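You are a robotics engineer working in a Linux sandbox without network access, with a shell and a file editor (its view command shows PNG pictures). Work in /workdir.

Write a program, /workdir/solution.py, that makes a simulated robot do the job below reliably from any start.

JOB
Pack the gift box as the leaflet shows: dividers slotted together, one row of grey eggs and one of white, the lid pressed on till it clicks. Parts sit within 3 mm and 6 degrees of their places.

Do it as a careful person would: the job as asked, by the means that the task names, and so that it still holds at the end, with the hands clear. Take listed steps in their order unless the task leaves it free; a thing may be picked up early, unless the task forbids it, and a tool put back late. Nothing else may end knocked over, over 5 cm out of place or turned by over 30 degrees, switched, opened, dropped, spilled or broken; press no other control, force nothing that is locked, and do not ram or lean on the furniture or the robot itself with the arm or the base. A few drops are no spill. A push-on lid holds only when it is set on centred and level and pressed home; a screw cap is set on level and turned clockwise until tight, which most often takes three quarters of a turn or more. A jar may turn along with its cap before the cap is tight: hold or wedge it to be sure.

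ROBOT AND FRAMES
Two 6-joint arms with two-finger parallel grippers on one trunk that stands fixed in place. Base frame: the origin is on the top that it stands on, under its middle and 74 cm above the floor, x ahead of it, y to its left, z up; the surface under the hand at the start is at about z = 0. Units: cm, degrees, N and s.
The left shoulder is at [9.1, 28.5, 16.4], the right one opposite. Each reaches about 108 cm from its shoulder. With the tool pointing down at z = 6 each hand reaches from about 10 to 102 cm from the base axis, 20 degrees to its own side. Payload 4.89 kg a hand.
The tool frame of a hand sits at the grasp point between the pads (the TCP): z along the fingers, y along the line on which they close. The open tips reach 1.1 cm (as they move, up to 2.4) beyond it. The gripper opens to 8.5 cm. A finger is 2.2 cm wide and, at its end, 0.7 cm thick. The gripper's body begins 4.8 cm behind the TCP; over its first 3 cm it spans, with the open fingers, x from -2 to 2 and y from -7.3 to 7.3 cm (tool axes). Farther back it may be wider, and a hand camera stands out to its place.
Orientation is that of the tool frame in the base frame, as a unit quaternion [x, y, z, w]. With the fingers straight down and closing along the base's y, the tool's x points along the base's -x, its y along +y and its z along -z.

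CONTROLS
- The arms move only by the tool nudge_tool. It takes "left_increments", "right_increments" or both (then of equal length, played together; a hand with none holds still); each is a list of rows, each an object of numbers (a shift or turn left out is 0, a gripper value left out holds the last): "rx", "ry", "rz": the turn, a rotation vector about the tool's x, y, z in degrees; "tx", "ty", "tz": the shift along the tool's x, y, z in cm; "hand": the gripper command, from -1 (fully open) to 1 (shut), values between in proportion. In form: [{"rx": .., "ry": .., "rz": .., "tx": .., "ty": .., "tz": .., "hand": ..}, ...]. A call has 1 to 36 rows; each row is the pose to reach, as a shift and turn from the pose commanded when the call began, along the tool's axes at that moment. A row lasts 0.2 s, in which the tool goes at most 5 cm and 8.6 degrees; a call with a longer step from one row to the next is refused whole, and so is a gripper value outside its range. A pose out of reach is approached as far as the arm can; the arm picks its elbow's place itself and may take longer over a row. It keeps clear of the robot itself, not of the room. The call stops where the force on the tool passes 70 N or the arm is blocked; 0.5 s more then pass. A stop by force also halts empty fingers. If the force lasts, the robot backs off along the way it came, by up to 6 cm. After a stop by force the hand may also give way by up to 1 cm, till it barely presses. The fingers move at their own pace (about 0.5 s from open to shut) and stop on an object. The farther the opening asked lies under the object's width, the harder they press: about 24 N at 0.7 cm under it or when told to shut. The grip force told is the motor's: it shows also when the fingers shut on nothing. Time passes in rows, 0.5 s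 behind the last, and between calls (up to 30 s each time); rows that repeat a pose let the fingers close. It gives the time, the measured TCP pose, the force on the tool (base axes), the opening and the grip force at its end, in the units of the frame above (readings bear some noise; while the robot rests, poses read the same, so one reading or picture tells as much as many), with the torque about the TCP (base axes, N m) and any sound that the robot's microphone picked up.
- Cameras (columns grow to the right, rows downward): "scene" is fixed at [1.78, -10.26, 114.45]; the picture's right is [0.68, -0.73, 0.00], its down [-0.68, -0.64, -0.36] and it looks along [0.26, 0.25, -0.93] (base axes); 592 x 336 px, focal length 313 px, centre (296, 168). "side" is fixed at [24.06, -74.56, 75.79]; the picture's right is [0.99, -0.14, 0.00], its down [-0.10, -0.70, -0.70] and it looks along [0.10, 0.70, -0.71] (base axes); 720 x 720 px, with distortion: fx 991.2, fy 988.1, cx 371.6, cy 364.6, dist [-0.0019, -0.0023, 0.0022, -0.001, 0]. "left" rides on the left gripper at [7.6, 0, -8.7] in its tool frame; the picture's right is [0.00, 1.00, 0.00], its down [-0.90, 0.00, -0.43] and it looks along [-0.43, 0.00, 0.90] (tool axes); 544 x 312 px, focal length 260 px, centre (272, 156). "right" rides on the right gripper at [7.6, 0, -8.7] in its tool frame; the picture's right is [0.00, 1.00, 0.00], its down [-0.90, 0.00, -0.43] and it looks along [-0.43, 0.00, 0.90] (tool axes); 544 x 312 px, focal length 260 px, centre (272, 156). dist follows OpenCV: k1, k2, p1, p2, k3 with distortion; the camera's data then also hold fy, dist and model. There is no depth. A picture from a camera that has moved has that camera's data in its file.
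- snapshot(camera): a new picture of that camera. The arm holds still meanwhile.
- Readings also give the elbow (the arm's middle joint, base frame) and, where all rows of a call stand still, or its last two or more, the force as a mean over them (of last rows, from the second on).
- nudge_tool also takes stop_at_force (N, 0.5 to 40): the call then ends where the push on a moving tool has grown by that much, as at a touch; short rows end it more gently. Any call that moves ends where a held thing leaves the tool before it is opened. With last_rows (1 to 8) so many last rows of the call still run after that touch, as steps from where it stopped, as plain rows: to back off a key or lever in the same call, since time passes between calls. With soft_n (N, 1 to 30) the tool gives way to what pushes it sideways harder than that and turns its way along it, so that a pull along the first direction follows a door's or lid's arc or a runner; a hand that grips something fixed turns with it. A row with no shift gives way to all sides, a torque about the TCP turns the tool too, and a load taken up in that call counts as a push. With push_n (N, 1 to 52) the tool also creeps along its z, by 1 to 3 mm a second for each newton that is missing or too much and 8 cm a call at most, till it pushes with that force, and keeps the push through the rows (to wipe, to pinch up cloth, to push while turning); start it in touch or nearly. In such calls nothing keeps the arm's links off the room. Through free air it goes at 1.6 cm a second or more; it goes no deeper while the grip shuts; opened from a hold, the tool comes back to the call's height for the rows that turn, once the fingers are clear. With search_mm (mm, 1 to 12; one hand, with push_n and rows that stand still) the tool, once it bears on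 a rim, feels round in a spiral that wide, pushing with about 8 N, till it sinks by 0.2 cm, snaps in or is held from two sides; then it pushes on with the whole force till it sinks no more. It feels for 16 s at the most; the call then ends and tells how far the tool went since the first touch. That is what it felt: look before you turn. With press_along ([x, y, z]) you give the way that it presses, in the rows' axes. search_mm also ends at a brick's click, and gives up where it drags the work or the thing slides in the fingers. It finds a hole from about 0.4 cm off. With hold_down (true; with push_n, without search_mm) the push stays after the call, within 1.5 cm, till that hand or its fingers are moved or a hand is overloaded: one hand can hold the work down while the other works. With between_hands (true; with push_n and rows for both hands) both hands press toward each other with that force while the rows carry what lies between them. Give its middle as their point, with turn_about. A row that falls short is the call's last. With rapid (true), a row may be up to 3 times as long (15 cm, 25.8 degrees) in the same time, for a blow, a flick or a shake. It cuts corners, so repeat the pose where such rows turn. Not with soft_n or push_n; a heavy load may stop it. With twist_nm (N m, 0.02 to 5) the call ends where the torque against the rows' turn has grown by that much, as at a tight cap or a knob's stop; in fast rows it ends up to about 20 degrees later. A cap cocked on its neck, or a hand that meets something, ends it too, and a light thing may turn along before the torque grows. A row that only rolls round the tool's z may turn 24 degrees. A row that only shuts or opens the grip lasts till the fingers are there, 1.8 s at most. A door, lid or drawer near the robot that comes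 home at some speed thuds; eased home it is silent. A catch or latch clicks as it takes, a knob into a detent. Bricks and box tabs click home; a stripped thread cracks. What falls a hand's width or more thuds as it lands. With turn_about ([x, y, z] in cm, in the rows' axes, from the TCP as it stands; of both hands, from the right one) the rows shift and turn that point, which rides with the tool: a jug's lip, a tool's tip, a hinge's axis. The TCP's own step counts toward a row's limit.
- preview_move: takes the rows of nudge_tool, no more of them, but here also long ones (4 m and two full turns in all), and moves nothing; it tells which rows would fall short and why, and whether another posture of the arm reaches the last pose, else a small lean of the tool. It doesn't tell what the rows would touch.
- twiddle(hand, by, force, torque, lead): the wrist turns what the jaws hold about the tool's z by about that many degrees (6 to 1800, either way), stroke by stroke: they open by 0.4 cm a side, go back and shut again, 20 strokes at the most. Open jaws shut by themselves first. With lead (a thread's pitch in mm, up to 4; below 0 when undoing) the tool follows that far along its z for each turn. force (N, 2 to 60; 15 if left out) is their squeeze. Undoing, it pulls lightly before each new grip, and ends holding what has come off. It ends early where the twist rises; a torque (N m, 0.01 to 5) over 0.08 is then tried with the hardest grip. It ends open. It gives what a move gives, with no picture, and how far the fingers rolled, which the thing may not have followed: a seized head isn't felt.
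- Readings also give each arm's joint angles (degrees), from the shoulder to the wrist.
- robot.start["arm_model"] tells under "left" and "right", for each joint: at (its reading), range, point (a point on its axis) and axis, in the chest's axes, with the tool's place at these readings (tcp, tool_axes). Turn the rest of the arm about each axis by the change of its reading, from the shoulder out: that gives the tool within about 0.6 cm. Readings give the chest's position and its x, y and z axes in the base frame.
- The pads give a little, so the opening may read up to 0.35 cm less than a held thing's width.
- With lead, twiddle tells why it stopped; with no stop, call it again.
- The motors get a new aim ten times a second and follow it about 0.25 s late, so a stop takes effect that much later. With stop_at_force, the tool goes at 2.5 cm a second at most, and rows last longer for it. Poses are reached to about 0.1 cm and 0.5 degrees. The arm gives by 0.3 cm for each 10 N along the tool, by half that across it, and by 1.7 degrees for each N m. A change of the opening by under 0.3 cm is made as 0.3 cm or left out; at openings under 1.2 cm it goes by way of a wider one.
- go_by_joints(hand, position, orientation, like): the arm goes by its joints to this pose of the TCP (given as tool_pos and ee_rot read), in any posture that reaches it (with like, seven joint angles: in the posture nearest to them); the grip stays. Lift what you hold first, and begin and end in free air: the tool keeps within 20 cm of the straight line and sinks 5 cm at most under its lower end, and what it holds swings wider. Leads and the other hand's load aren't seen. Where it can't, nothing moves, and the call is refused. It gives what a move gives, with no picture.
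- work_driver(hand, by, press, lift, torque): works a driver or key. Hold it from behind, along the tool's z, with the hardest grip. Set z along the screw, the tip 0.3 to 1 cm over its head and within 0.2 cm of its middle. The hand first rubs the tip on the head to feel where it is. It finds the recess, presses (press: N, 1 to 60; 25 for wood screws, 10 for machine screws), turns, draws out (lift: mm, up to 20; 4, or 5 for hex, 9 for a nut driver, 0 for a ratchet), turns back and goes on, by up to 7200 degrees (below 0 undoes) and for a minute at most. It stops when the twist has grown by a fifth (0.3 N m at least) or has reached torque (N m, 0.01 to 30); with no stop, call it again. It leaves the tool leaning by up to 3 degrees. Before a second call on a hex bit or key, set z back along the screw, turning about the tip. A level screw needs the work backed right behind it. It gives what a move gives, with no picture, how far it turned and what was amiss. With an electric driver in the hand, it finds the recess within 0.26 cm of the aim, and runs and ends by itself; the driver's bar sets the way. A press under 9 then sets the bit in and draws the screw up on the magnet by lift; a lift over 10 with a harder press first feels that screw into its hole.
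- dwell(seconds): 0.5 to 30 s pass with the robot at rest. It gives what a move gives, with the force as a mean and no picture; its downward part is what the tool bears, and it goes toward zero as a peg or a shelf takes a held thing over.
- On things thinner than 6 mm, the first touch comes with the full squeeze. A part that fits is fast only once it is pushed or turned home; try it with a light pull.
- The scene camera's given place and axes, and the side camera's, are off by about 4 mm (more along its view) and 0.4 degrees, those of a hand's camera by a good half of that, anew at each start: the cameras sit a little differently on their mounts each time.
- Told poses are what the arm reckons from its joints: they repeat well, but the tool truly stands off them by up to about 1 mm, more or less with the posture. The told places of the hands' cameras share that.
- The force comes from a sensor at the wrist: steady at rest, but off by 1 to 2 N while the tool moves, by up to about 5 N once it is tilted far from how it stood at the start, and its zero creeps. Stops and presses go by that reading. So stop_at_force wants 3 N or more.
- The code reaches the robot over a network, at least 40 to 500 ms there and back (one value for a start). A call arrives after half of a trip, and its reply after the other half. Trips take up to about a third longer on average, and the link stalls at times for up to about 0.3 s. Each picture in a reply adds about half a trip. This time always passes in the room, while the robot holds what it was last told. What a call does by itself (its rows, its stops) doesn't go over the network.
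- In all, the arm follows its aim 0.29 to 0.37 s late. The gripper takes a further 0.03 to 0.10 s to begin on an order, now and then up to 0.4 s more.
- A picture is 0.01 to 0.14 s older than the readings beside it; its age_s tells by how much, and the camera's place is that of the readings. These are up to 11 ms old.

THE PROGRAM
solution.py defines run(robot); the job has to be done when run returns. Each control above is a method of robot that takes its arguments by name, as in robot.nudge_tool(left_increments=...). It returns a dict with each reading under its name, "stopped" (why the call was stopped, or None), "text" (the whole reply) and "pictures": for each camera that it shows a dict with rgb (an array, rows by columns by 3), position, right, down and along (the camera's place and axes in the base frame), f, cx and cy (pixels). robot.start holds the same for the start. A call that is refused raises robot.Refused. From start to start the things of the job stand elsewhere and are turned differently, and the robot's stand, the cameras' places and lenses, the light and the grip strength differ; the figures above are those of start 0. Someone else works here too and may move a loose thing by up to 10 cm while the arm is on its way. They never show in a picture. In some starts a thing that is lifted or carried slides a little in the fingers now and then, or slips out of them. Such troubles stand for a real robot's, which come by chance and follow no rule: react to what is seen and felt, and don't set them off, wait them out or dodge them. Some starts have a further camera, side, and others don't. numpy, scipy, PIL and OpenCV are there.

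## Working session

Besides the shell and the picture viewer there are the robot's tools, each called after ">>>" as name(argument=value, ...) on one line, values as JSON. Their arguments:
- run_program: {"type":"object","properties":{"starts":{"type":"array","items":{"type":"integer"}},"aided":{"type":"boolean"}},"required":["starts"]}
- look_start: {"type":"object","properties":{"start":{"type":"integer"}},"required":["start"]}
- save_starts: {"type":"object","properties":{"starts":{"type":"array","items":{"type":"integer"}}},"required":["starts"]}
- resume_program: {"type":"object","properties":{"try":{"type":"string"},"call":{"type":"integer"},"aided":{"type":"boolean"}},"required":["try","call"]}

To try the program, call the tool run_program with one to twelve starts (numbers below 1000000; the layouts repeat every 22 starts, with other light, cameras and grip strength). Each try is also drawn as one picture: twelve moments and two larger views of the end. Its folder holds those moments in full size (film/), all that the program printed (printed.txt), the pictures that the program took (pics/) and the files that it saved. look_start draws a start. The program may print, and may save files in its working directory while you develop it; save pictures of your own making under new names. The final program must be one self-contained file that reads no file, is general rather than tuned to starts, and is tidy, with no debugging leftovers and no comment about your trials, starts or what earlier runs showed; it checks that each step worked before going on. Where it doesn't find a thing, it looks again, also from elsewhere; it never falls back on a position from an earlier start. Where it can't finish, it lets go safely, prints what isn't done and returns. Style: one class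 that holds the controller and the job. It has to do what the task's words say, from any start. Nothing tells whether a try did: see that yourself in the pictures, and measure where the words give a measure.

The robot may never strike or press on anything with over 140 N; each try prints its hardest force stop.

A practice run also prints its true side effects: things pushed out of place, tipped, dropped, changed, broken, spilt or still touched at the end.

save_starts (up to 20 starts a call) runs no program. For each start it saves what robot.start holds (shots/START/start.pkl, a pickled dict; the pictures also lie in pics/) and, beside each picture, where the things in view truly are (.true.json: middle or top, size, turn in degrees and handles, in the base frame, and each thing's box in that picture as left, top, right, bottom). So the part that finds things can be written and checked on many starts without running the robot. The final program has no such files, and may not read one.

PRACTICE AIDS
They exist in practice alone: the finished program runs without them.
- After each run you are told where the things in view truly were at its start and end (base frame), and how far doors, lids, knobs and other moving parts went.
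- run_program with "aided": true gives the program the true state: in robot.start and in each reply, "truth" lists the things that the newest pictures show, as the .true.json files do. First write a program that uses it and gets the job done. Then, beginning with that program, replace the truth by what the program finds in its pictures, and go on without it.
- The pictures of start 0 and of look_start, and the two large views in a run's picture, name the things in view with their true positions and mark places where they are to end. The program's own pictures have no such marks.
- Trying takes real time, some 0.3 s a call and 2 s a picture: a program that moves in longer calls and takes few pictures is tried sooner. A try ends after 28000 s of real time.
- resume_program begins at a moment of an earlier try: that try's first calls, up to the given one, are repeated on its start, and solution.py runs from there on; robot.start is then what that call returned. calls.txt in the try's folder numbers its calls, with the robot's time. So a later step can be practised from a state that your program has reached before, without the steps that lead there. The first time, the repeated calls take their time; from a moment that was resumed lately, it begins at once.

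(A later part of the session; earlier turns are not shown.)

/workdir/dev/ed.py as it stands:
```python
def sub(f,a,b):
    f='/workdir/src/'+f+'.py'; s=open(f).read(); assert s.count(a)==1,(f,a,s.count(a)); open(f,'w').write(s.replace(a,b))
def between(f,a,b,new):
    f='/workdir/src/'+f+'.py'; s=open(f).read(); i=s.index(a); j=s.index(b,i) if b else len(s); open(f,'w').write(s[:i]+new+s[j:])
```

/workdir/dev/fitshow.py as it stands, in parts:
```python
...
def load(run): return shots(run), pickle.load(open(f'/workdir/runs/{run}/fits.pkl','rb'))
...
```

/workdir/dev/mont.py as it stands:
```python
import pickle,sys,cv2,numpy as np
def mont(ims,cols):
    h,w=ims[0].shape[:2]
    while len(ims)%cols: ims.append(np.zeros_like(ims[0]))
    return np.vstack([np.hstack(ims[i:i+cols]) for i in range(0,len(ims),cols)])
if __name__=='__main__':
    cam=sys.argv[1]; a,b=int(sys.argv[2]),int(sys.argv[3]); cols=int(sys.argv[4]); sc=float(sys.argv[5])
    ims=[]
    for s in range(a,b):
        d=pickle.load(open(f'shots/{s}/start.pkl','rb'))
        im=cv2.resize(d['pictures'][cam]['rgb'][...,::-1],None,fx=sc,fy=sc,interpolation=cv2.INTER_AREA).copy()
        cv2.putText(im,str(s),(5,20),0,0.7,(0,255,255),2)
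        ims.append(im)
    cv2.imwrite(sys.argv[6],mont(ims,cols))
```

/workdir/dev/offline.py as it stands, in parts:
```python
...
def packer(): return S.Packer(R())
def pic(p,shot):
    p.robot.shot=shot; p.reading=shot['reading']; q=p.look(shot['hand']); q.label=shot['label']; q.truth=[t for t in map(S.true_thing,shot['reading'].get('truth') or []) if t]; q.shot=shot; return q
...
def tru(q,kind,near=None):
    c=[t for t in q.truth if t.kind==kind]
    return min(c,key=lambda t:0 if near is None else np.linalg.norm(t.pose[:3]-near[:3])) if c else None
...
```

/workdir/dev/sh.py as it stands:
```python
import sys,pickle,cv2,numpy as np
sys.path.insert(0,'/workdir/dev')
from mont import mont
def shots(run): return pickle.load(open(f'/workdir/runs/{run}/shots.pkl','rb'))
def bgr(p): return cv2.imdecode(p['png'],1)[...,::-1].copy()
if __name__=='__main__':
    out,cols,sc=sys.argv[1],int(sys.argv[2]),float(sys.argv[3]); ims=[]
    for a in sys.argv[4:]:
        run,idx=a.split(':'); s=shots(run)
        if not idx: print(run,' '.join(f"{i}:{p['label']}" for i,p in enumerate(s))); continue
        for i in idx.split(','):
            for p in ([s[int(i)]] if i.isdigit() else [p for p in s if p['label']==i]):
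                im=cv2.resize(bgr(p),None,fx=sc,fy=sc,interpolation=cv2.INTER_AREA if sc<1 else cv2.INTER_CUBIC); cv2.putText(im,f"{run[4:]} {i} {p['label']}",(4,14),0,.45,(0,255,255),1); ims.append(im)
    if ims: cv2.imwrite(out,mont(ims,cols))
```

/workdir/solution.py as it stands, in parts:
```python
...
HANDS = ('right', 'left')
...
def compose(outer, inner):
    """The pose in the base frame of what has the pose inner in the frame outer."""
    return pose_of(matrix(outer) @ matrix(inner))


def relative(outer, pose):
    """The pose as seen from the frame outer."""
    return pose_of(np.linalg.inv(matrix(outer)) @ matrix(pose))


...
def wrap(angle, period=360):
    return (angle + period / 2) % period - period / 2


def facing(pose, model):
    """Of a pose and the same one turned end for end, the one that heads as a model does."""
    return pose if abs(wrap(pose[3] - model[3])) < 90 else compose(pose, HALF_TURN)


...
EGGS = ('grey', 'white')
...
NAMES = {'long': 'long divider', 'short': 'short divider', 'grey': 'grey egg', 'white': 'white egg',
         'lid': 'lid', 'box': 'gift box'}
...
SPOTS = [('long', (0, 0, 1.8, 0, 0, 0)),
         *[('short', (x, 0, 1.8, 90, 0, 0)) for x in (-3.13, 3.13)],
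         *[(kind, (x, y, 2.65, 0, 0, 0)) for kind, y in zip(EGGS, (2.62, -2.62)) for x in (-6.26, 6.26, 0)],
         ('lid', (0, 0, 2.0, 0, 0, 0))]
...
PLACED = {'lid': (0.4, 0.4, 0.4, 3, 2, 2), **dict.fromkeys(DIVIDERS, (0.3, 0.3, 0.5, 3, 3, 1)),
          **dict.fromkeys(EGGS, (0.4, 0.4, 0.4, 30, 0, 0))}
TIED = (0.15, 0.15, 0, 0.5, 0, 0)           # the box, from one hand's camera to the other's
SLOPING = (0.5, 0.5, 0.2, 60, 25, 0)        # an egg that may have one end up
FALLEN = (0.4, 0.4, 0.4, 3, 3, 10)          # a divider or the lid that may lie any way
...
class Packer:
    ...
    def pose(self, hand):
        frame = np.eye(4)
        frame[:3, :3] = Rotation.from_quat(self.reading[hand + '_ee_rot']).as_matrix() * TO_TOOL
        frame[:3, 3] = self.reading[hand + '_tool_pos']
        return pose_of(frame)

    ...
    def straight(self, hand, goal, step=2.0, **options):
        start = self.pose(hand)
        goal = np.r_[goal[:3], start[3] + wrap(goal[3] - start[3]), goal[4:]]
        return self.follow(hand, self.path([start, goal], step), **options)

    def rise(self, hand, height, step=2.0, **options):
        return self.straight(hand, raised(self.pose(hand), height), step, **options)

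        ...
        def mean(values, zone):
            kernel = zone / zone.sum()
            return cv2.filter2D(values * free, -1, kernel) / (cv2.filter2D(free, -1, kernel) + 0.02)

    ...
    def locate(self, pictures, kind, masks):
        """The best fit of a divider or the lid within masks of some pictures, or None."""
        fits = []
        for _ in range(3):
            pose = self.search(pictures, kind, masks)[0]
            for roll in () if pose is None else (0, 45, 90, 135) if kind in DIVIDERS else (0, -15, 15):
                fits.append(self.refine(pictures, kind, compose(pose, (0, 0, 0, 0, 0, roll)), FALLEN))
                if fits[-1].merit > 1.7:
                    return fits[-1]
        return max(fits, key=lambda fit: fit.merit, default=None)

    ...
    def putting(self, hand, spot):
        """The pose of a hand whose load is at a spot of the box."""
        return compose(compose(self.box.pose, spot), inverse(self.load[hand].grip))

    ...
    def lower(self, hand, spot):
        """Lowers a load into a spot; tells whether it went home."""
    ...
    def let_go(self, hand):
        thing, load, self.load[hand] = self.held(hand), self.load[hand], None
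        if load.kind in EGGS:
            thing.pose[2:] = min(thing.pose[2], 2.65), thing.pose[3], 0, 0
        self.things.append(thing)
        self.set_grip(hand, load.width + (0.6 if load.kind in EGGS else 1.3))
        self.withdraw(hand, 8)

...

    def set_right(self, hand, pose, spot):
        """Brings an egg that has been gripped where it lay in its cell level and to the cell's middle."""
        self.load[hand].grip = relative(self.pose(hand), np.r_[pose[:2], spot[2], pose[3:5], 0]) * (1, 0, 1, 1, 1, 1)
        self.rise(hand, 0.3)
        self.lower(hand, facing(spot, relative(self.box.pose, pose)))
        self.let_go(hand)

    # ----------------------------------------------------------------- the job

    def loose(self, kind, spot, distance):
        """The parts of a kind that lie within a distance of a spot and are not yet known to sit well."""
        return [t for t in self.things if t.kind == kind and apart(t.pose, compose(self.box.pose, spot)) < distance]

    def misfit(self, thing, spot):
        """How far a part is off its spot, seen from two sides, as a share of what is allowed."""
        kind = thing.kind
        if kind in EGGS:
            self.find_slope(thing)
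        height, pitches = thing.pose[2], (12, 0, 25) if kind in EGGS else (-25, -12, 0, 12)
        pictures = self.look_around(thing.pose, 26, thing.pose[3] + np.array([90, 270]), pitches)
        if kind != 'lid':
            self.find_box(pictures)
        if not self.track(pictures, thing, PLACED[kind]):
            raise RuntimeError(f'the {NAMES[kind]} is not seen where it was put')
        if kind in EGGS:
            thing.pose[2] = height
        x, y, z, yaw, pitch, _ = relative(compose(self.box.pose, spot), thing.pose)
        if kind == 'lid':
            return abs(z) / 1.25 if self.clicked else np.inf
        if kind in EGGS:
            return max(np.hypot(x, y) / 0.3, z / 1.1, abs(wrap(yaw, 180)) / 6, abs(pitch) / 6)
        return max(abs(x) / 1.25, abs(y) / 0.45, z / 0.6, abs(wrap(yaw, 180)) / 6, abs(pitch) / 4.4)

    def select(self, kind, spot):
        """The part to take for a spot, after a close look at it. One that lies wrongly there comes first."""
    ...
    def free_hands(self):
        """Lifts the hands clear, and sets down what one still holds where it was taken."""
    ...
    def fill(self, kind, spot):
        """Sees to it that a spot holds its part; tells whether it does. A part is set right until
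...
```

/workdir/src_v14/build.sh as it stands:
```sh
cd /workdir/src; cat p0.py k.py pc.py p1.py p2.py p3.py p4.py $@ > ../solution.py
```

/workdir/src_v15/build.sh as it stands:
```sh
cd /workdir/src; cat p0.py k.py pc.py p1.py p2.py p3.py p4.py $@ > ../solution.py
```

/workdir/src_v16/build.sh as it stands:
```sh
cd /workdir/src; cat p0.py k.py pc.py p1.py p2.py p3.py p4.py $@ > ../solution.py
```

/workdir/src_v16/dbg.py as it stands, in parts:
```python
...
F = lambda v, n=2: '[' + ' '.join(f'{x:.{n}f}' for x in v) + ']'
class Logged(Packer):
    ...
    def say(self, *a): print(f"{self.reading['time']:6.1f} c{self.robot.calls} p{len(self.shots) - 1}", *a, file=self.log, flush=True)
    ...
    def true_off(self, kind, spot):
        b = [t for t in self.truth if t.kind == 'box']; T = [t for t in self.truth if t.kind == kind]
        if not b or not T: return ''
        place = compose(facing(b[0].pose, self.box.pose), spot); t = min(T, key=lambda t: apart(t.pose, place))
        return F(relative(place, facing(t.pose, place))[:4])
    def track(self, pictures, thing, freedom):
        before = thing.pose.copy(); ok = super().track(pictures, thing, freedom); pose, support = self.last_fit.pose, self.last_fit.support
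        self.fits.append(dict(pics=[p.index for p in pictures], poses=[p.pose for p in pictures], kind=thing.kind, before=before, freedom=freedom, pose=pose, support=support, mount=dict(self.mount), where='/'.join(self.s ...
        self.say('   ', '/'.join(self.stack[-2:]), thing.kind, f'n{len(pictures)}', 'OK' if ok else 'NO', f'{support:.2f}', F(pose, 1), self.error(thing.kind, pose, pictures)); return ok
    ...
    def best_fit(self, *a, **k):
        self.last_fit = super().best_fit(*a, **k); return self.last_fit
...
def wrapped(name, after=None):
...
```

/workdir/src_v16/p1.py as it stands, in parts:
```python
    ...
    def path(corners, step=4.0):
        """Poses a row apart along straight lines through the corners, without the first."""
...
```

View /workdir/dev/m1.png

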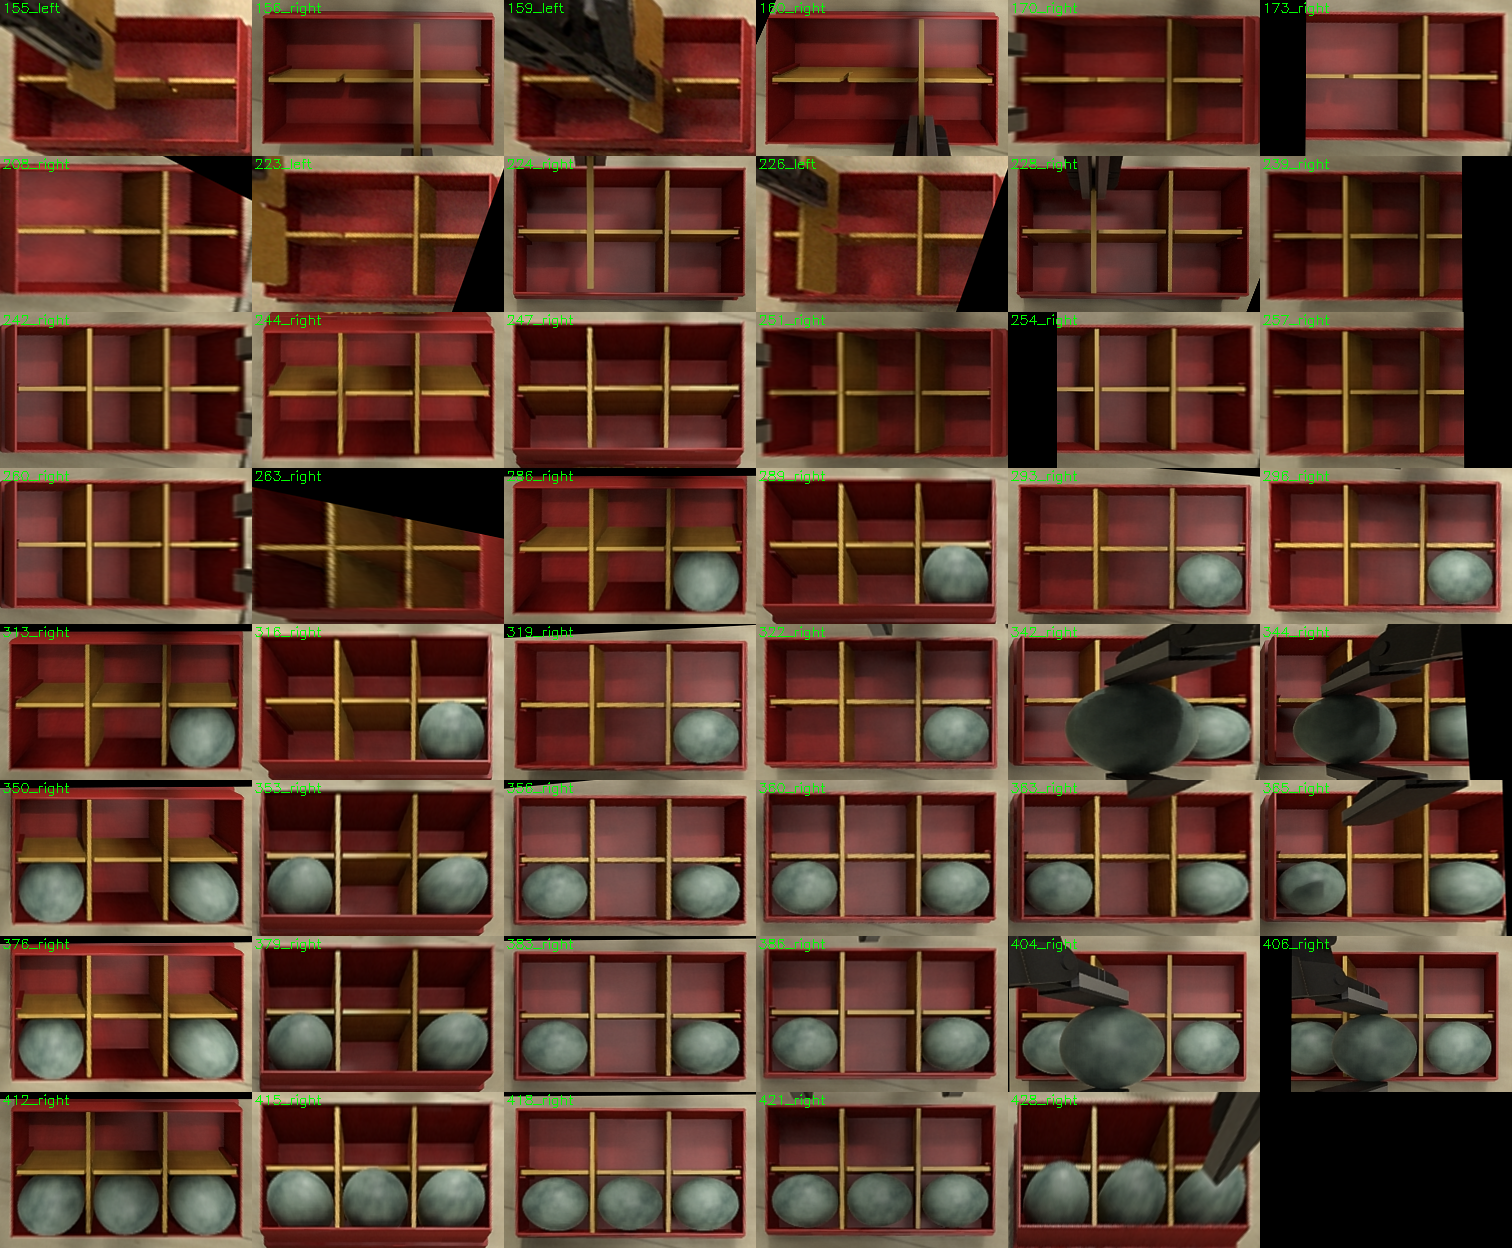

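View /workdir/dev/m2.png

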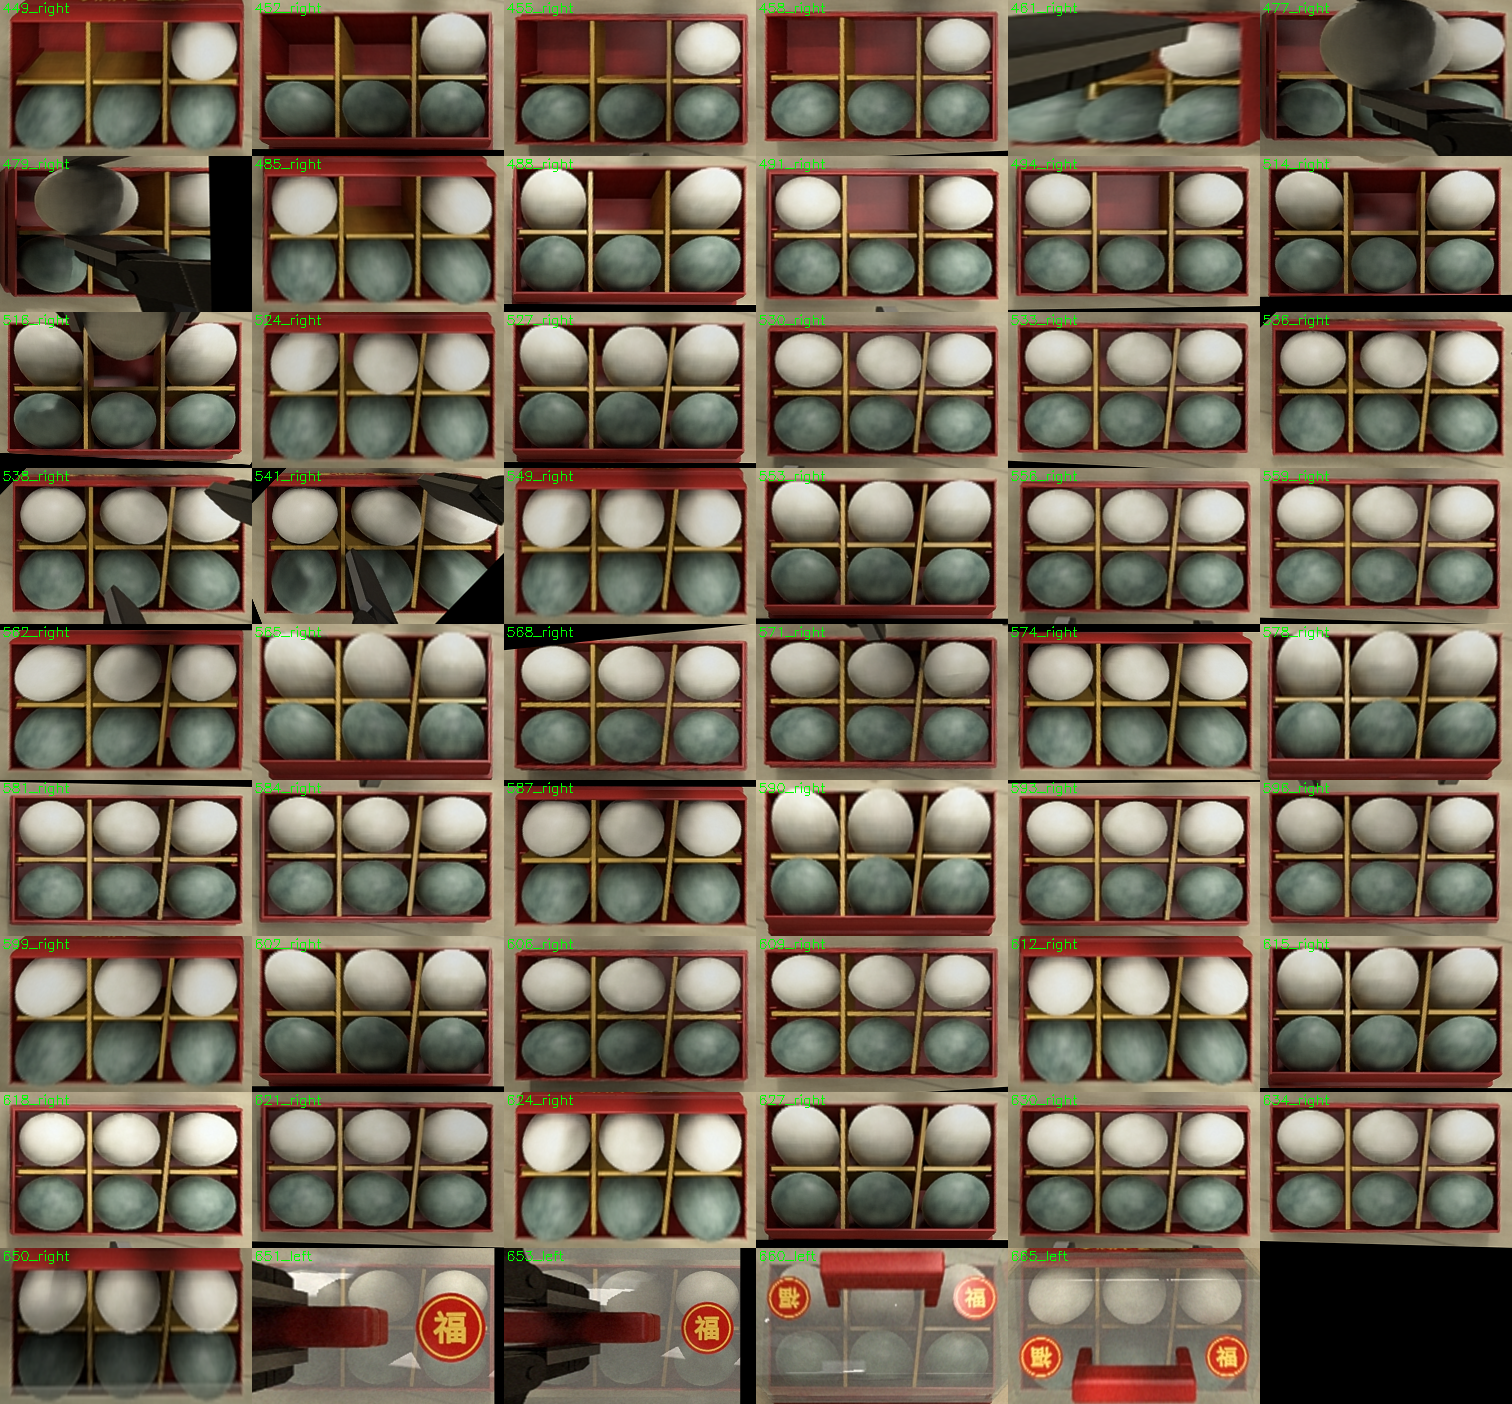

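```bash
cd /workdir; python3 - <<'EOF'
import cv2,sys,glob
sys.path.insert(0,'dev')
from mont import mont
fs=[f for f in sorted(glob.glob('runs/026_start110/pics/*.png')) if 500<=int(f.split('/')[-1][:3])<=524]
print(fs)
ims=[]
for f in fs:
    im=cv2.imread(f); cv2.putText(im,f.split('/')[-1],(3,14),0,.5,(0,255,0),1); ims.append(im)
cv2.imwrite('dev/m1.png',mont(ims,3))
EOF
sed -n 500,526p runs/026_start110/calls.txt; ls runs | tail -60 | tr '\n' ' '; cat dev/offline.py
```

```text
['runs/026_start110/pics/502_right.png', 'runs/026_start110/pics/505_right.png', 'runs/026_start110/pics/507_right.png', 'runs/026_start110/pics/510_right.png', 'runs/026_start110/pics/514_right.png', 'runs/026_start110/pics/516_right.png', 'runs/026_start110/pics/524_right.png']
500 1392.9 s snapshot
501 1398.9 s nudge_tool
502 1400.8 s nudge_tool
503 1401.3 s snapshot
504 1407.4 s nudge_tool
505 1410.1 s nudge_tool
506 1410.6 s snapshot
507 1416.6 s nudge_tool
508 1418.5 s nudge_tool
509 1419.0 s snapshot
510 1425.3 s nudge_tool
511 1428.0 s nudge_tool
512 1428.5 s snapshot
513 1434.4 s nudge_tool
514 1436.3 s nudge_tool
515 1436.8 s snapshot
516 1443.0 s nudge_tool
517 1445.8 s nudge_tool
518 1446.4 s snapshot
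519 1452.4 s nudge_tool
520 1454.3 s nudge_tool
521 1454.8 s snapshot
522 1461.1 s nudge_tool
523 1464.0 s nudge_tool
524 1464.5 s snapshot
525 1470.4 s nudge_tool
526 1472.3 s nudge_tool
016_start17 016_start18 016_start19 016_start20 017_start21 017_start22 017_start23 017_start24 017_start25 018_start26 018_start27 018_start28 018_start29 019_start27 019_start32 019_start36 019_start39 019_start40 019_start41 019_start42 019_start43 020_start39 020_start44 020_start45 020_start47 020_start49 020_start58 020_start62 020_start65 021_start46 021_start48 021_start50 021_start51 022_start52 022_start53 022_start54 023_start53 023_start54 024_start55 024_start56 024_start57 024_start59 024_start60 024_start63 024_start64 024_start66 025_start100 025_start101 025_start102 025_start103 025_start104 025_start105 026_start106 026_start107 026_start108 026_start109 026_start110 026_start111 026_start112 026_start113 import sys,pickle,glob,time,cv2; sys.path[:0]=['/workdir','/workdir/dev']
import numpy as np
from types import SimpleNamespace as NS
import solution as S
from sh import shots,bgr
from mont import mont
np.set_printoptions(suppress=True,linewidth=200,precision=2)
RUNS=[r.split('/')[-2] for r in sorted(glob.glob('/workdir/runs/*/shots.pkl')) if not r.split('/')[-2].startswith('007')]
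class R:
    def __init__(s): s.start=pickle.load(open('/workdir/shots/0/start.pkl','rb'))
    def snapshot(s,camera): return {'pictures':{camera:dict(s.shot,rgb=cv2.imdecode(s.shot['png'],1))}}
def packer(): return S.Packer(R())
def pic(p,shot):
    p.robot.shot=shot; p.reading=shot['reading']; q=p.look(shot['hand']); q.label=shot['label']; q.truth=[t for t in map(S.true_thing,shot['reading'].get('truth') or []) if t]; q.shot=shot; return q
def show(q,scale=1): return np.clip(q.rgb[...,::-1]*scale,0,255).astype(np.uint8).copy()
def err(pose,t,period=180):
    tp=t.pose.copy(); tp[3]=pose[3]+S.wrap(tp[3]-pose[3],period); return S.relative(tp,pose)
def tru(q,kind,near=None):
    c=[t for t in q.truth if t.kind==kind]
    return min(c,key=lambda t:0 if near is None else np.linalg.norm(t.pose[:3]-near[:3])) if c else None
def calibrated(run,verbose=False):
    p=packer(); sh=shots(run)
    for hand in S.HANDS:
        for s in sh:
            if s['label']=='survey' and s['hand']==hand:
                q=pic(p,s); p.leaflet=tru(q,'leaflet') or p.leaflet
        Q=[pic(p,s) for s in sh if s['label'].startswith('cal') and s['hand']==hand]
        if not Q: continue
        t=tru(Q[0],'box'); m0=p.mount[hand].copy()
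        f,s=p.fit(Q,'box',t.pose+(.3,-.3,0,1,0,0),(1,1,0.05,5,0,0),camera_freedom=0.4)
        if verbose: print(run,hand,len(Q),'box',err(f,t)[:4],'%.2f'%s,'mount',S.pose_of(np.linalg.inv(m0)@p.mount[hand]),[ (p.fit([q],'box',f,(1,1,0,5,0,0))[0]-f)[[0,1,3]] for q in Q[:2]])
    return p,sh
def draw(p,q,kind,pose,im=None,scale=2,col=(0,255,0)):
    if im is None: im=cv2.resize(show(q),None,fx=scale,fy=scale,interpolation=cv2.INTER_CUBIC)
    fr=S.matrix(pose); pts,_=p.outline(kind,(np.linalg.inv(fr)@p.camera(q))[:3,3])
    for u in (p.project(q,S.carry(fr,pts))[0]+.5)*scale:
        if np.abs(u).max()<5000: cv2.circle(im,(int(u[0]),int(u[1])),1,col,-1)
    return im
```

View /workdir/dev/m1.png

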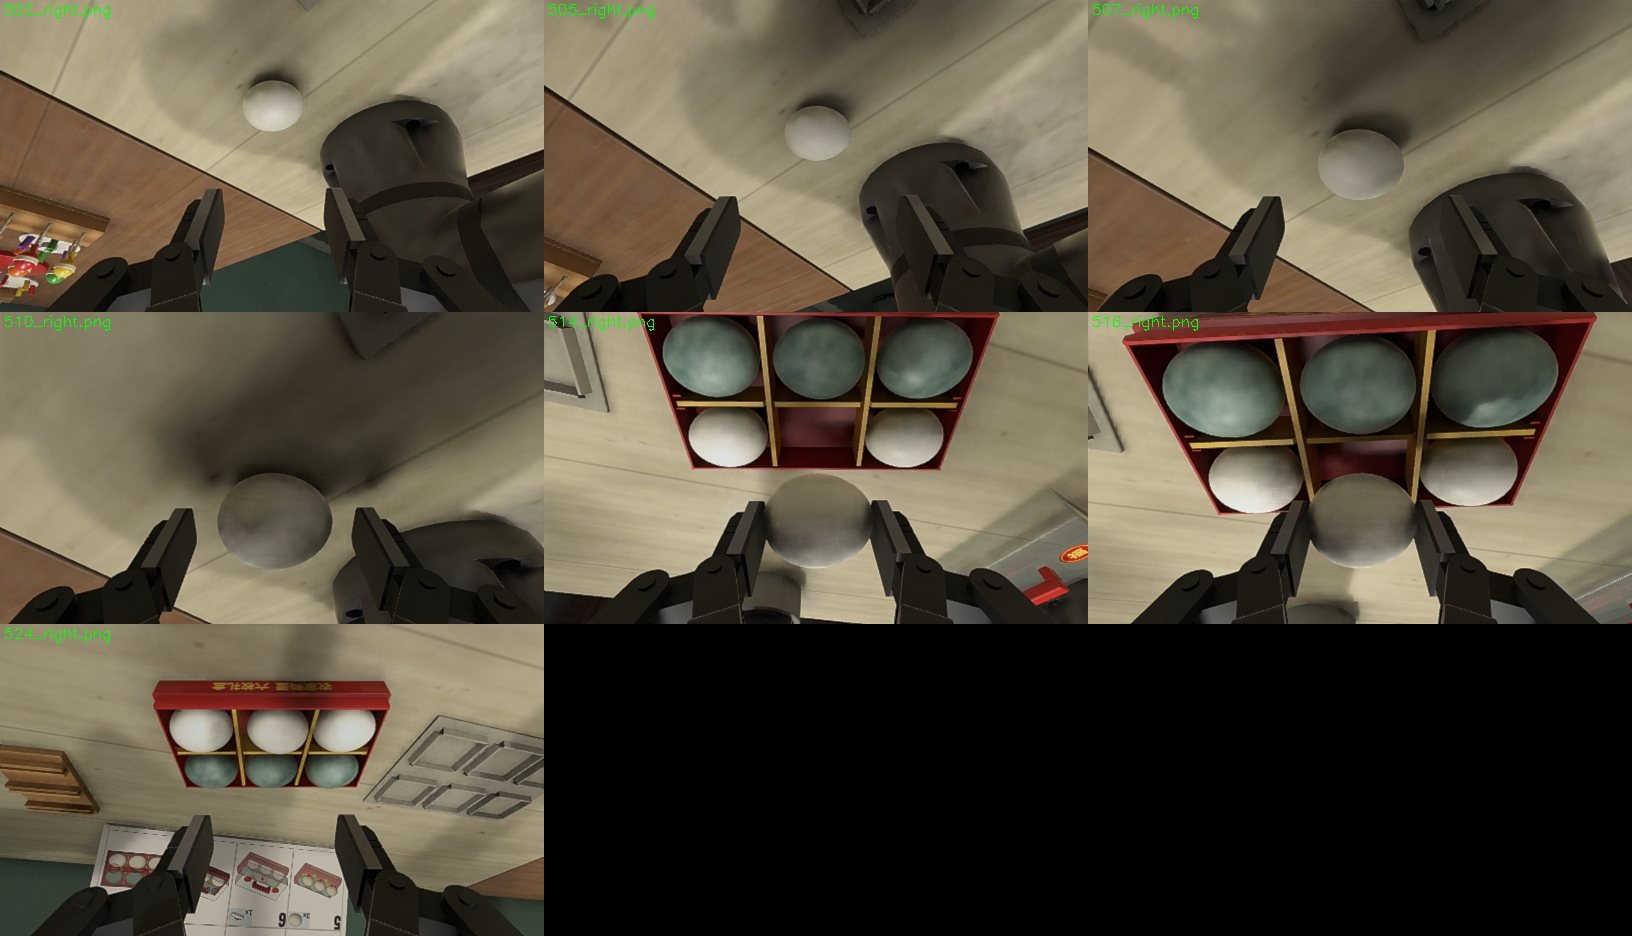

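```bash
cd /workdir; cp solution.py dev/final_v16.py; sh src/build.sh dbg.py; cat > dev/skew.py <<'EOF'
import sys; sys.path.insert(0,'/workdir/dev')
from offline import *
res=[]
for run in sys.argv[1:]:
    sh=shots(run); fits=pickle.load(open(f'/workdir/runs/{run}/fits.pkl','rb')); p=packer(); box=None; out=[]
    for f in fits:
        if f['kind']=='box': box=f['pose']
        if f['kind'] in S.EGGS and f['where'].endswith('misfit') and tuple(f['freedom'])==S.PLACED['grey']:
            p.mount=f['mount']; Q=[]
            for i in f['pics']:
                p.tint[sh[i]['hand']]=sh[i]['tint']; Q.append(pic(p,sh[i]))
            u=S.relative(box,f['pose']); tb=tru(Q[0],'box')
            for k,place in S.SPOTS[1:3]:
                if abs(place[0]-u[0])<4:
                    at=S.compose(box,place); t0=time.time()
                    fit=p.best_fit(Q,'short',at,(0.1,0.1,0,4,0,0)); t=tru(Q[0],'short',at)
                    y=S.relative(at,fit.pose)[3]; ty=S.wrap(t.pose[3]-tb.pose[3]-90,180)
                    res.append((y,ty,fit.support,time.time()-t0)); out.append(f'{y:.1f}/{ty:.1f}/{fit.support:.2f}')
    print(run,*out)
r=np.array(res); e=r[:,0]-r[:,1]; print(len(r),'sd',e.std(),'max',np.abs(e).max(),'support',np.percentile(r[:,2],[0,5,50]),'t',r[:,3].mean())
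EOF
OMP_NUM_THREADS=1 python3 dev/skew.py 020_start39 020_start44 020_start45 020_start47 020_start49 020_start58 020_start62 020_start65
```

```text
020_start39 0.1/0.0/0.88 0.4/0.0/0.86 0.7/0.0/0.70 -0.3/0.0/0.70 0.9/0.0/0.79 -0.2/0.0/0.73 -0.3/0.0/0.66 0.7/0.0/0.71 -0.1/0.0/0.66 -0.0/0.0/0.64 0.7/0.0/0.71 -0.4/0.0/0.69 -0.1/0.0/0.67 0.2/0.0/0.71 0.1/0.0/0.73 -0.9/0.0/0.67 0.2/0.0/0.67 0.7/0.0/0.69
020_start44 -0.6/0.0/0.87 -0.3/0.0/0.87 0.3/0.0/0.76 -0.6/0.0/0.79 -0.5/0.0/0.87 0.2/0.0/0.80 -4.9/-4.0/0.80 -0.2/0.0/0.77 -5.2/-4.0/0.77 -0.1/0.0/0.80 -4.8/-4.0/0.78 -0.2/0.0/0.72 -4.7/-4.0/0.80 -0.4/0.0/0.74 -4.6/-4.0/0.78 -0.5/0.0/0.77 -5.0/-4.0/0.79 0.1/0.0/0.80
020_start45 -0.3/-1.0/0.79 -0.5/-1.0/0.85 0.1/0.0/0.80 -0.2/0.0/0.83 0.4/-1.0/0.80 -0.4/0.0/0.76 -0.4/-1.0/0.78 0.7/0.0/0.83 -0.4/-1.0/0.79 0.3/0.0/0.77 -0.7/-1.0/0.85 0.4/0.0/0.75 0.4/-1.0/0.74 0.5/0.0/0.76 -0.3/-1.0/0.79 -0.0/0.0/0.81 -0.3/-1.0/0.75 0.3/0.0/0.80
020_start47 0.1/-1.0/0.79 0.2/-1.0/0.76 -0.1/-1.0/0.83 -0.2/-1.0/0.82 -0.0/-1.0/0.78 0.1/-1.0/0.76 -0.1/-1.0/0.79 -0.1/-1.0/0.75 -0.1/-1.0/0.76 0.2/-1.0/0.78 -0.1/-1.0/0.75 0.0/-1.0/0.76 -0.7/-1.0/0.72 0.4/-1.0/0.73 -0.2/-1.0/0.77 -0.1/-1.0/0.71 0.0/-1.0/0.77 -0.2/-1.0/0.73 -0.7/-1.0/0.68 -0.6/-1.0/0.69 0.1/-1.0/0.71 -0.1/-1.0/0.73
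020_start49 -0.5/-1.0/0.78 -0.4/0.0/0.77 -0.5/-1.0/0.82 -0.6/0.0/0.79 -0.8/-1.0/0.82 -0.1/0.0/0.72 -1.3/-1.0/0.77 0.5/0.0/0.75 -0.7/-1.0/0.79 0.1/0.0/0.69 -0.7/-1.0/0.78 0.1/0.0/0.78 -0.2/-1.0/0.75 -0.4/0.0/0.83 -0.9/-1.0/0.77 0.2/0.0/0.81
020_start58 -0.2/-1.0/0.84 -0.5/-1.0/0.83 0.0/0.0/0.85 -0.8/-1.0/0.77 0.4/0.0/0.71 -0.2/-1.0/0.69 -0.5/-1.0/0.74 0.9/0.0/0.75 -0.7/-1.0/0.79 0.6/0.0/0.78 -0.7/-1.0/0.81 0.4/0.0/0.83 -0.4/-1.0/0.85 0.0/0.0/0.76 -0.6/-1.0/0.81 -0.0/0.0/0.82 -0.2/-1.0/0.82 0.1/0.0/0.79 -0.6/-1.0/0.78 0.7/0.0/0.84
020_start62 -0.8/0.0/0.76 -0.7/0.0/0.74 -1.0/0.0/0.78 -0.4/0.0/0.69 -1.8/0.0/0.77 -1.1/0.0/0.72 -0.4/0.0/0.71 -1.1/0.0/0.70 -0.6/0.0/0.71 -0.9/0.0/0.77 -0.9/0.0/0.75 -0.4/0.0/0.73 -0.6/0.0/0.73 -0.4/0.0/0.85 -0.9/0.0/0.74 -0.7/0.0/0.71 -0.6/0.0/0.71
020_start65 0.4/1.0/0.80 0.1/1.0/0.87 -0.1/0.0/0.84 0.4/1.0/0.85 -1.2/0.0/0.81 -0.1/1.0/0.79 -0.3/0.0/0.81 0.2/1.0/0.85 -0.5/0.0/0.82 -0.5/1.0/0.75 -0.1/0.0/0.82 0.4/1.0/0.85 -0.9/0.0/0.86 -0.2/1.0/0.79 -0.7/0.0/0.84 0.3/1.0/0.88 -0.9/0.0/0.80 0.1/1.0/0.75 -0.7/0.0/0.79
148 sd 0.6899579142973603 max 1.771702153310929 support [0.64 0.69 0.78] t 0.15573685555844693
```

```bash
cd /workdir; cat src/build.sh dev/ed.py; grep -n "def set_right\|def misfit\|def pack\|self.jams = 0 \|^TIED\|^SUNK" src/*.py; cat src/odd.py; cat src/drop.py
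```

```text
cd /workdir/src; cat p0.py k.py pc.py p1.py p2.py p3.py p4.py $@ > ../solution.py
def sub(f,a,b):
    f='/workdir/src/'+f+'.py'; s=open(f).read(); assert s.count(a)==1,(f,a,s.count(a)); open(f,'w').write(s.replace(a,b))
def between(f,a,b,new):
    f='/workdir/src/'+f+'.py'; s=open(f).read(); i=s.index(a); j=s.index(b,i) if b else len(s); open(f,'w').write(s[:i]+new+s[j:])
src/k.py:19:SUNK = 2.2                                  # below this height a standing divider may be hidden
src/k.py:59:TIED = (0.15, 0.15, 0, 0.5, 0, 0)           # the box, from one hand's camera to the other's
src/p4.py:215:    def set_right(self, hand, pose, spot):
src/p4.py:228:    def misfit(self, thing, spot):
src/p4.py:319:    def pack(self):
src/pc.py:28:        self.jams = 0                       # how often a part would not go into the spot at hand
src/stub.py:114:    def pack(self):

# ---- practice harness: awkward states
RNG = np.random.default_rng(int(time.time()))
plain_install, plain_place, plain_fill = Logged.install, Logged.place, Logged.fill
def odd_install(self, kind, spot):
    first = spot not in self.done; self.done.append(spot); self.odd = None
    if first and kind in DIVIDERS and RNG.random() < FLIP[kind]:
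        thing = self.select(kind, spot); home = thing.pose.copy(); plan = self.approach(thing, spot); self.grasp(plan); self.lift(plan.hand)
        load = self.load[plan.hand]; load.grip = compose(load.grip, (0, 0, 0, 0, 0, 180))
        hand = self.hand_over(plan.hand); load = self.load[hand]
        home = np.r_[home[:2], 2.4, home[3], 0, 0]
        if kind == 'short': home = compose(home, (0, 1.5 * RNG.choice([-1, 0, 1]), 0, 0, 0, 0))
        ways = [compose(w, inverse(load.grip)) for w in (home, compose(home, HALF_TURN))]
        load.origin = max(ways, key=lambda w: self.spare_room(hand, [w, raised(w, 8)], 1, load).min())
        self.say('FLIPPED', kind); raise RuntimeError('flipped for practice')
    if first and kind in EGGS: self.odd = RNG.choice(EGG_MODES)
    return plain_install(self, kind, spot)
def odd_place(self, hand, spot):
    odd, self.odd = self.odd, None
    if odd == 'pitch':
        self.align(hand, spot := max(spot, compose(spot, HALF_TURN), key=lambda w: -abs(wrap(self.putting(hand, w)[3] - self.pose(hand)[3]))))
        way = max([compose(spot, (0, 0, 0, 0, p, 0)) for p in (31, -31)], key=lambda w: self.spare_room(hand, self.putting(hand, w), 4.4)[0])
        self.straight(hand, raised(self.putting(hand, way), 3.7)); self.lower(hand, way); self.let_go(hand); self.say('PITCHED'); return
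    if odd == 'wrong':
        free = [s for k, s in SPOTS if k in EGGS and (k, s) not in self.packed and s != spot]
        if free:
            plain_place(self, hand, free[RNG.integers(len(free))]); self.say('WRONG CELL'); raise RuntimeError('wrong cell for practice')
    return plain_place(self, hand, spot)
def odd_fill(self, kind, spot):
    if (kind, spot) in SPOTS[LAST:]: return False
    return plain_fill(self, kind, spot)
Logged.install, Logged.place, Logged.fill, Logged.done, Logged.odd = odd_install, odd_place, odd_fill, [], None
FLIP = {'long': 0, 'short': 0.5}; EGG_MODES = ['pitch', 'pitch', 'pitch', 'wrong']; LAST = 7

# ---- practice harness: drops parts on purpose
DROPS = {'long': 1, 'short': 1}; LAST = 3
RNG = np.random.default_rng(int(time.time()))
def follow_dropping(self, hand, path, **o):
    load = self.load[hand]
    if load and self.to_drop and not o and self.stack[-1] == self.drop_in and not self.load[OTHER[hand]]:
        self.to_drop -= 1
        if self.stack[-1] == 'lift':
            path = self.path([self.pose(hand), raised(self.pose(hand), RNG.uniform(4, 8.5))], 1.5)
            path[-1] += RNG.normal(size=6) * (0.4, 0.4, 0, 2, 2, 3)
        else: path = path[:RNG.integers(1, min(len(path), 30) + 1)]
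        rows = self.rows(hand, path); rows[-1]['hand'] = 1 - 2 * (load.width + 1) / WIDEST
        self.nudge(hand, rows + rows[-1:] * 2); self.load[hand] = None
        self.drop_in = 'lift' if RNG.random() < 0.5 else 'align'
        self.say('DROPPED', load.kind, F(self.pose(hand), 0))
        raise RuntimeError(f'the {NAMES[load.kind]} was dropped for practice')
    return plain_follow(self, hand, path, **o)
plain_follow, plain_fill = Logged.follow, Logged.fill
def fill_dropping(self, kind, spot):
    if (kind, spot) in SPOTS[LAST:]: return False
    self.to_drop = int(DROPS.get(kind, 0) + RNG.random()) * (spot not in self.done); self.done.append(spot)
    self.drop_in = 'lift' if RNG.random() < (0.8 if kind in DIVIDERS else 0.3) else 'align'
    return plain_fill(self, kind, spot)
Logged.follow, Logged.fill, Logged.to_drop, Logged.done = follow_dropping, fill_dropping, 0, []
```

```bash
cd /workdir; cat > /tmp/e.py <<'EOF'
import sys; sys.path.insert(0,'/workdir/dev')
from ed import *
sub('k',"SUNK = 2.2 ","EASE = 0.28                                 # how far off its cell's middle an egg pushes a divider square\nSUNK = 2.2 ")
sub('k',"SLOPING = ","SKEWED = (0.1, 0.1, 0, 4, 0, 0)             # a short divider between eggs\nSLOPING = ")
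sub('pc',"spot at hand\n","spot at hand\n        self.skew = 0.0                     # how far a divider is turned into that spot: see skew_into\n        self.handled = False                # whether a part was handled in this round over the spots\n")
between('p4',"    def set_right(","    # ----------------------------------------------------------------- the job",'''    def set_right(self, hand, pose, spot):
        """Brings an egg that has been gripped where it lay in its cell level and to the cell's middle.
        On the way it eases back a divider that is turned into the cell."""
        self.load[hand].grip = relative(self.pose(hand), np.r_[pose[:2], spot[2], pose[3:5], 0]) * (1, 0, 1, 1, 1, 1)
        spot = facing(spot, relative(self.box.pose, pose))
        self.rise(hand, 0.3)
        if abs(self.skew) > 2:
            goal = self.putting(hand, np.add(spot, (EASE * np.sign(self.skew), 0, 0, 0, 0, 0)))
            self.straight(hand, np.r_[goal[:2], self.pose(hand)[2], goal[3:]], 0.2, stop_at_force=6)
        self.lower(hand, spot)
        self.let_go(hand)

''')
sub('p4','''    def misfit(self, thing, spot):
        """How far a part is off its spot, seen from two sides, as a share of what is allowed."""
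''','''    def skew_into(self, pictures, spot):
        """The angle by which a short divider is turned into an egg's cell; its sign tells on which side."""
        angles = [0.0]
        for kind, place in SPOTS[1:3]:
            square, side = compose(self.box.pose, place), np.sign(place[0] - spot[0])
            divider = SimpleNamespace(kind=kind, pose=square)
            if abs(place[0] - spot[0]) < 4 and self.track(pictures, divider, SKEWED):
                angles.append(side * max(relative(square, divider.pose)[3] * side * np.sign(spot[1]), 0))
        return max(angles, key=abs)

    def misfit(self, thing, spot):
        """How far a part is off its spot, seen from two sides, as a share of what is allowed.
        For an egg, the dividers beside it count too."""
''')
sub('p4',"            thing.pose[2] = height\n","            thing.pose[2], self.skew = height, self.skew_into(pictures, spot)\n")
sub('p4',"abs(wrap(yaw, 180)) / 6, abs(pitch) / 6)","abs(wrap(yaw, 180)) / 6, abs(pitch) / 6, abs(self.skew) / 6)")
sub('p4',"        thing = self.select(kind, spot)\n","        self.handled, thing = True, self.select(kind, spot)\n")
between('p4',"    def pack(self):","        for _ in range(3):\n            try:\n                return self.free_hands()",'''    def fill_all(self, spots):
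        """Fills some spots and goes over them again, until a round finds nothing to set right."""
        for _ in range(4):
            self.handled = False
            for kind, spot in spots:
                if (kind, spot) in self.packed:
                    self.packed.remove((kind, spot))
                    self.things.append(SimpleNamespace(kind=kind, pose=compose(self.box.pose, spot)))
                if not self.fill(kind, spot):
                    return False
            if not self.handled:
                break
        return True

    def pack(self):
        """Does the job: dividers, eggs, lid."""
        for hand in HANDS:
            self.rise(hand, 38 - self.pose(hand)[2], 4)
        if not (self.fill_all(SPOTS[:3]) and self.fill_all(SPOTS[3:-1]) and self.fill(*SPOTS[-1])):
            print('Not done:', ', '.join(NAMES[kind] for kind, spot in SPOTS if (kind, spot) not in self.packed))
''')
EOF
python3 /tmp/e.py; cat > src/skew.py <<'EOF'

# ---- practice harness: eggs push dividers askew
RNG = np.random.default_rng(int(time.time()))
plain_place, plain_lower, plain_fill = Logged.place, Logged.lower, Logged.fill
def skew_lower(self, hand, spot):
    ok = plain_lower(self, hand, spot)
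    if ok and self.load[hand].kind in EGGS and self.stack[-1:] != ['set_right'] and (len(self.packed) == 8 or RNG.random() < 0.4):
        side = -np.sign(spot[0]) if abs(spot[0]) > 1 else RNG.choice([-1, 1]); push = RNG.uniform(0.5, 0.65)
        here = self.pose(hand); goal = self.putting(hand, np.add(spot, (push * side, 0, 0, 0, 0, 0)))
        self.straight(hand, np.r_[goal[:2], here[2] + 0.2, goal[3:]], 0.2, stop_at_force=6); self.say('SKEWED', F(spot[:2]), side, f'{push:.2f}')
        if RNG.random() < 0.6: self.straight(hand, here, 0.2, stop_at_force=6)
    return ok
Logged.lower = skew_lower
EOF
cat >> src/dbg.py <<'EOF'
wrapped('skew_into', lambda s, r, p, spot: f'{r:.1f} true ' + ' '.join(s.true_off(k, q) for k, q in SPOTS[1:3]))
EOF
sh src/build.sh; awk 'length>120' solution.py; sh src/build.sh dbg.py skew.py; python3 -c "import solution"; cat dev/eg.sh
```

```text
for r in "$@"; do echo "### $r"; grep -E "misfit (grey|white|long|short) [0-9]|grasp opening [3-5]|lift open.* 3\.|lower F|SETBACK|PITCH|WRONG|FLIPP|hand_over \[|stop \['(grasp|set_right|roll)" /workdir/runs/$r/log.txt | sed 's/ cpu [0-9]*$//; s/  */ /g; s/SETBACK in//; s/ c[0-9]* / /' | cut -c1-125; done
```

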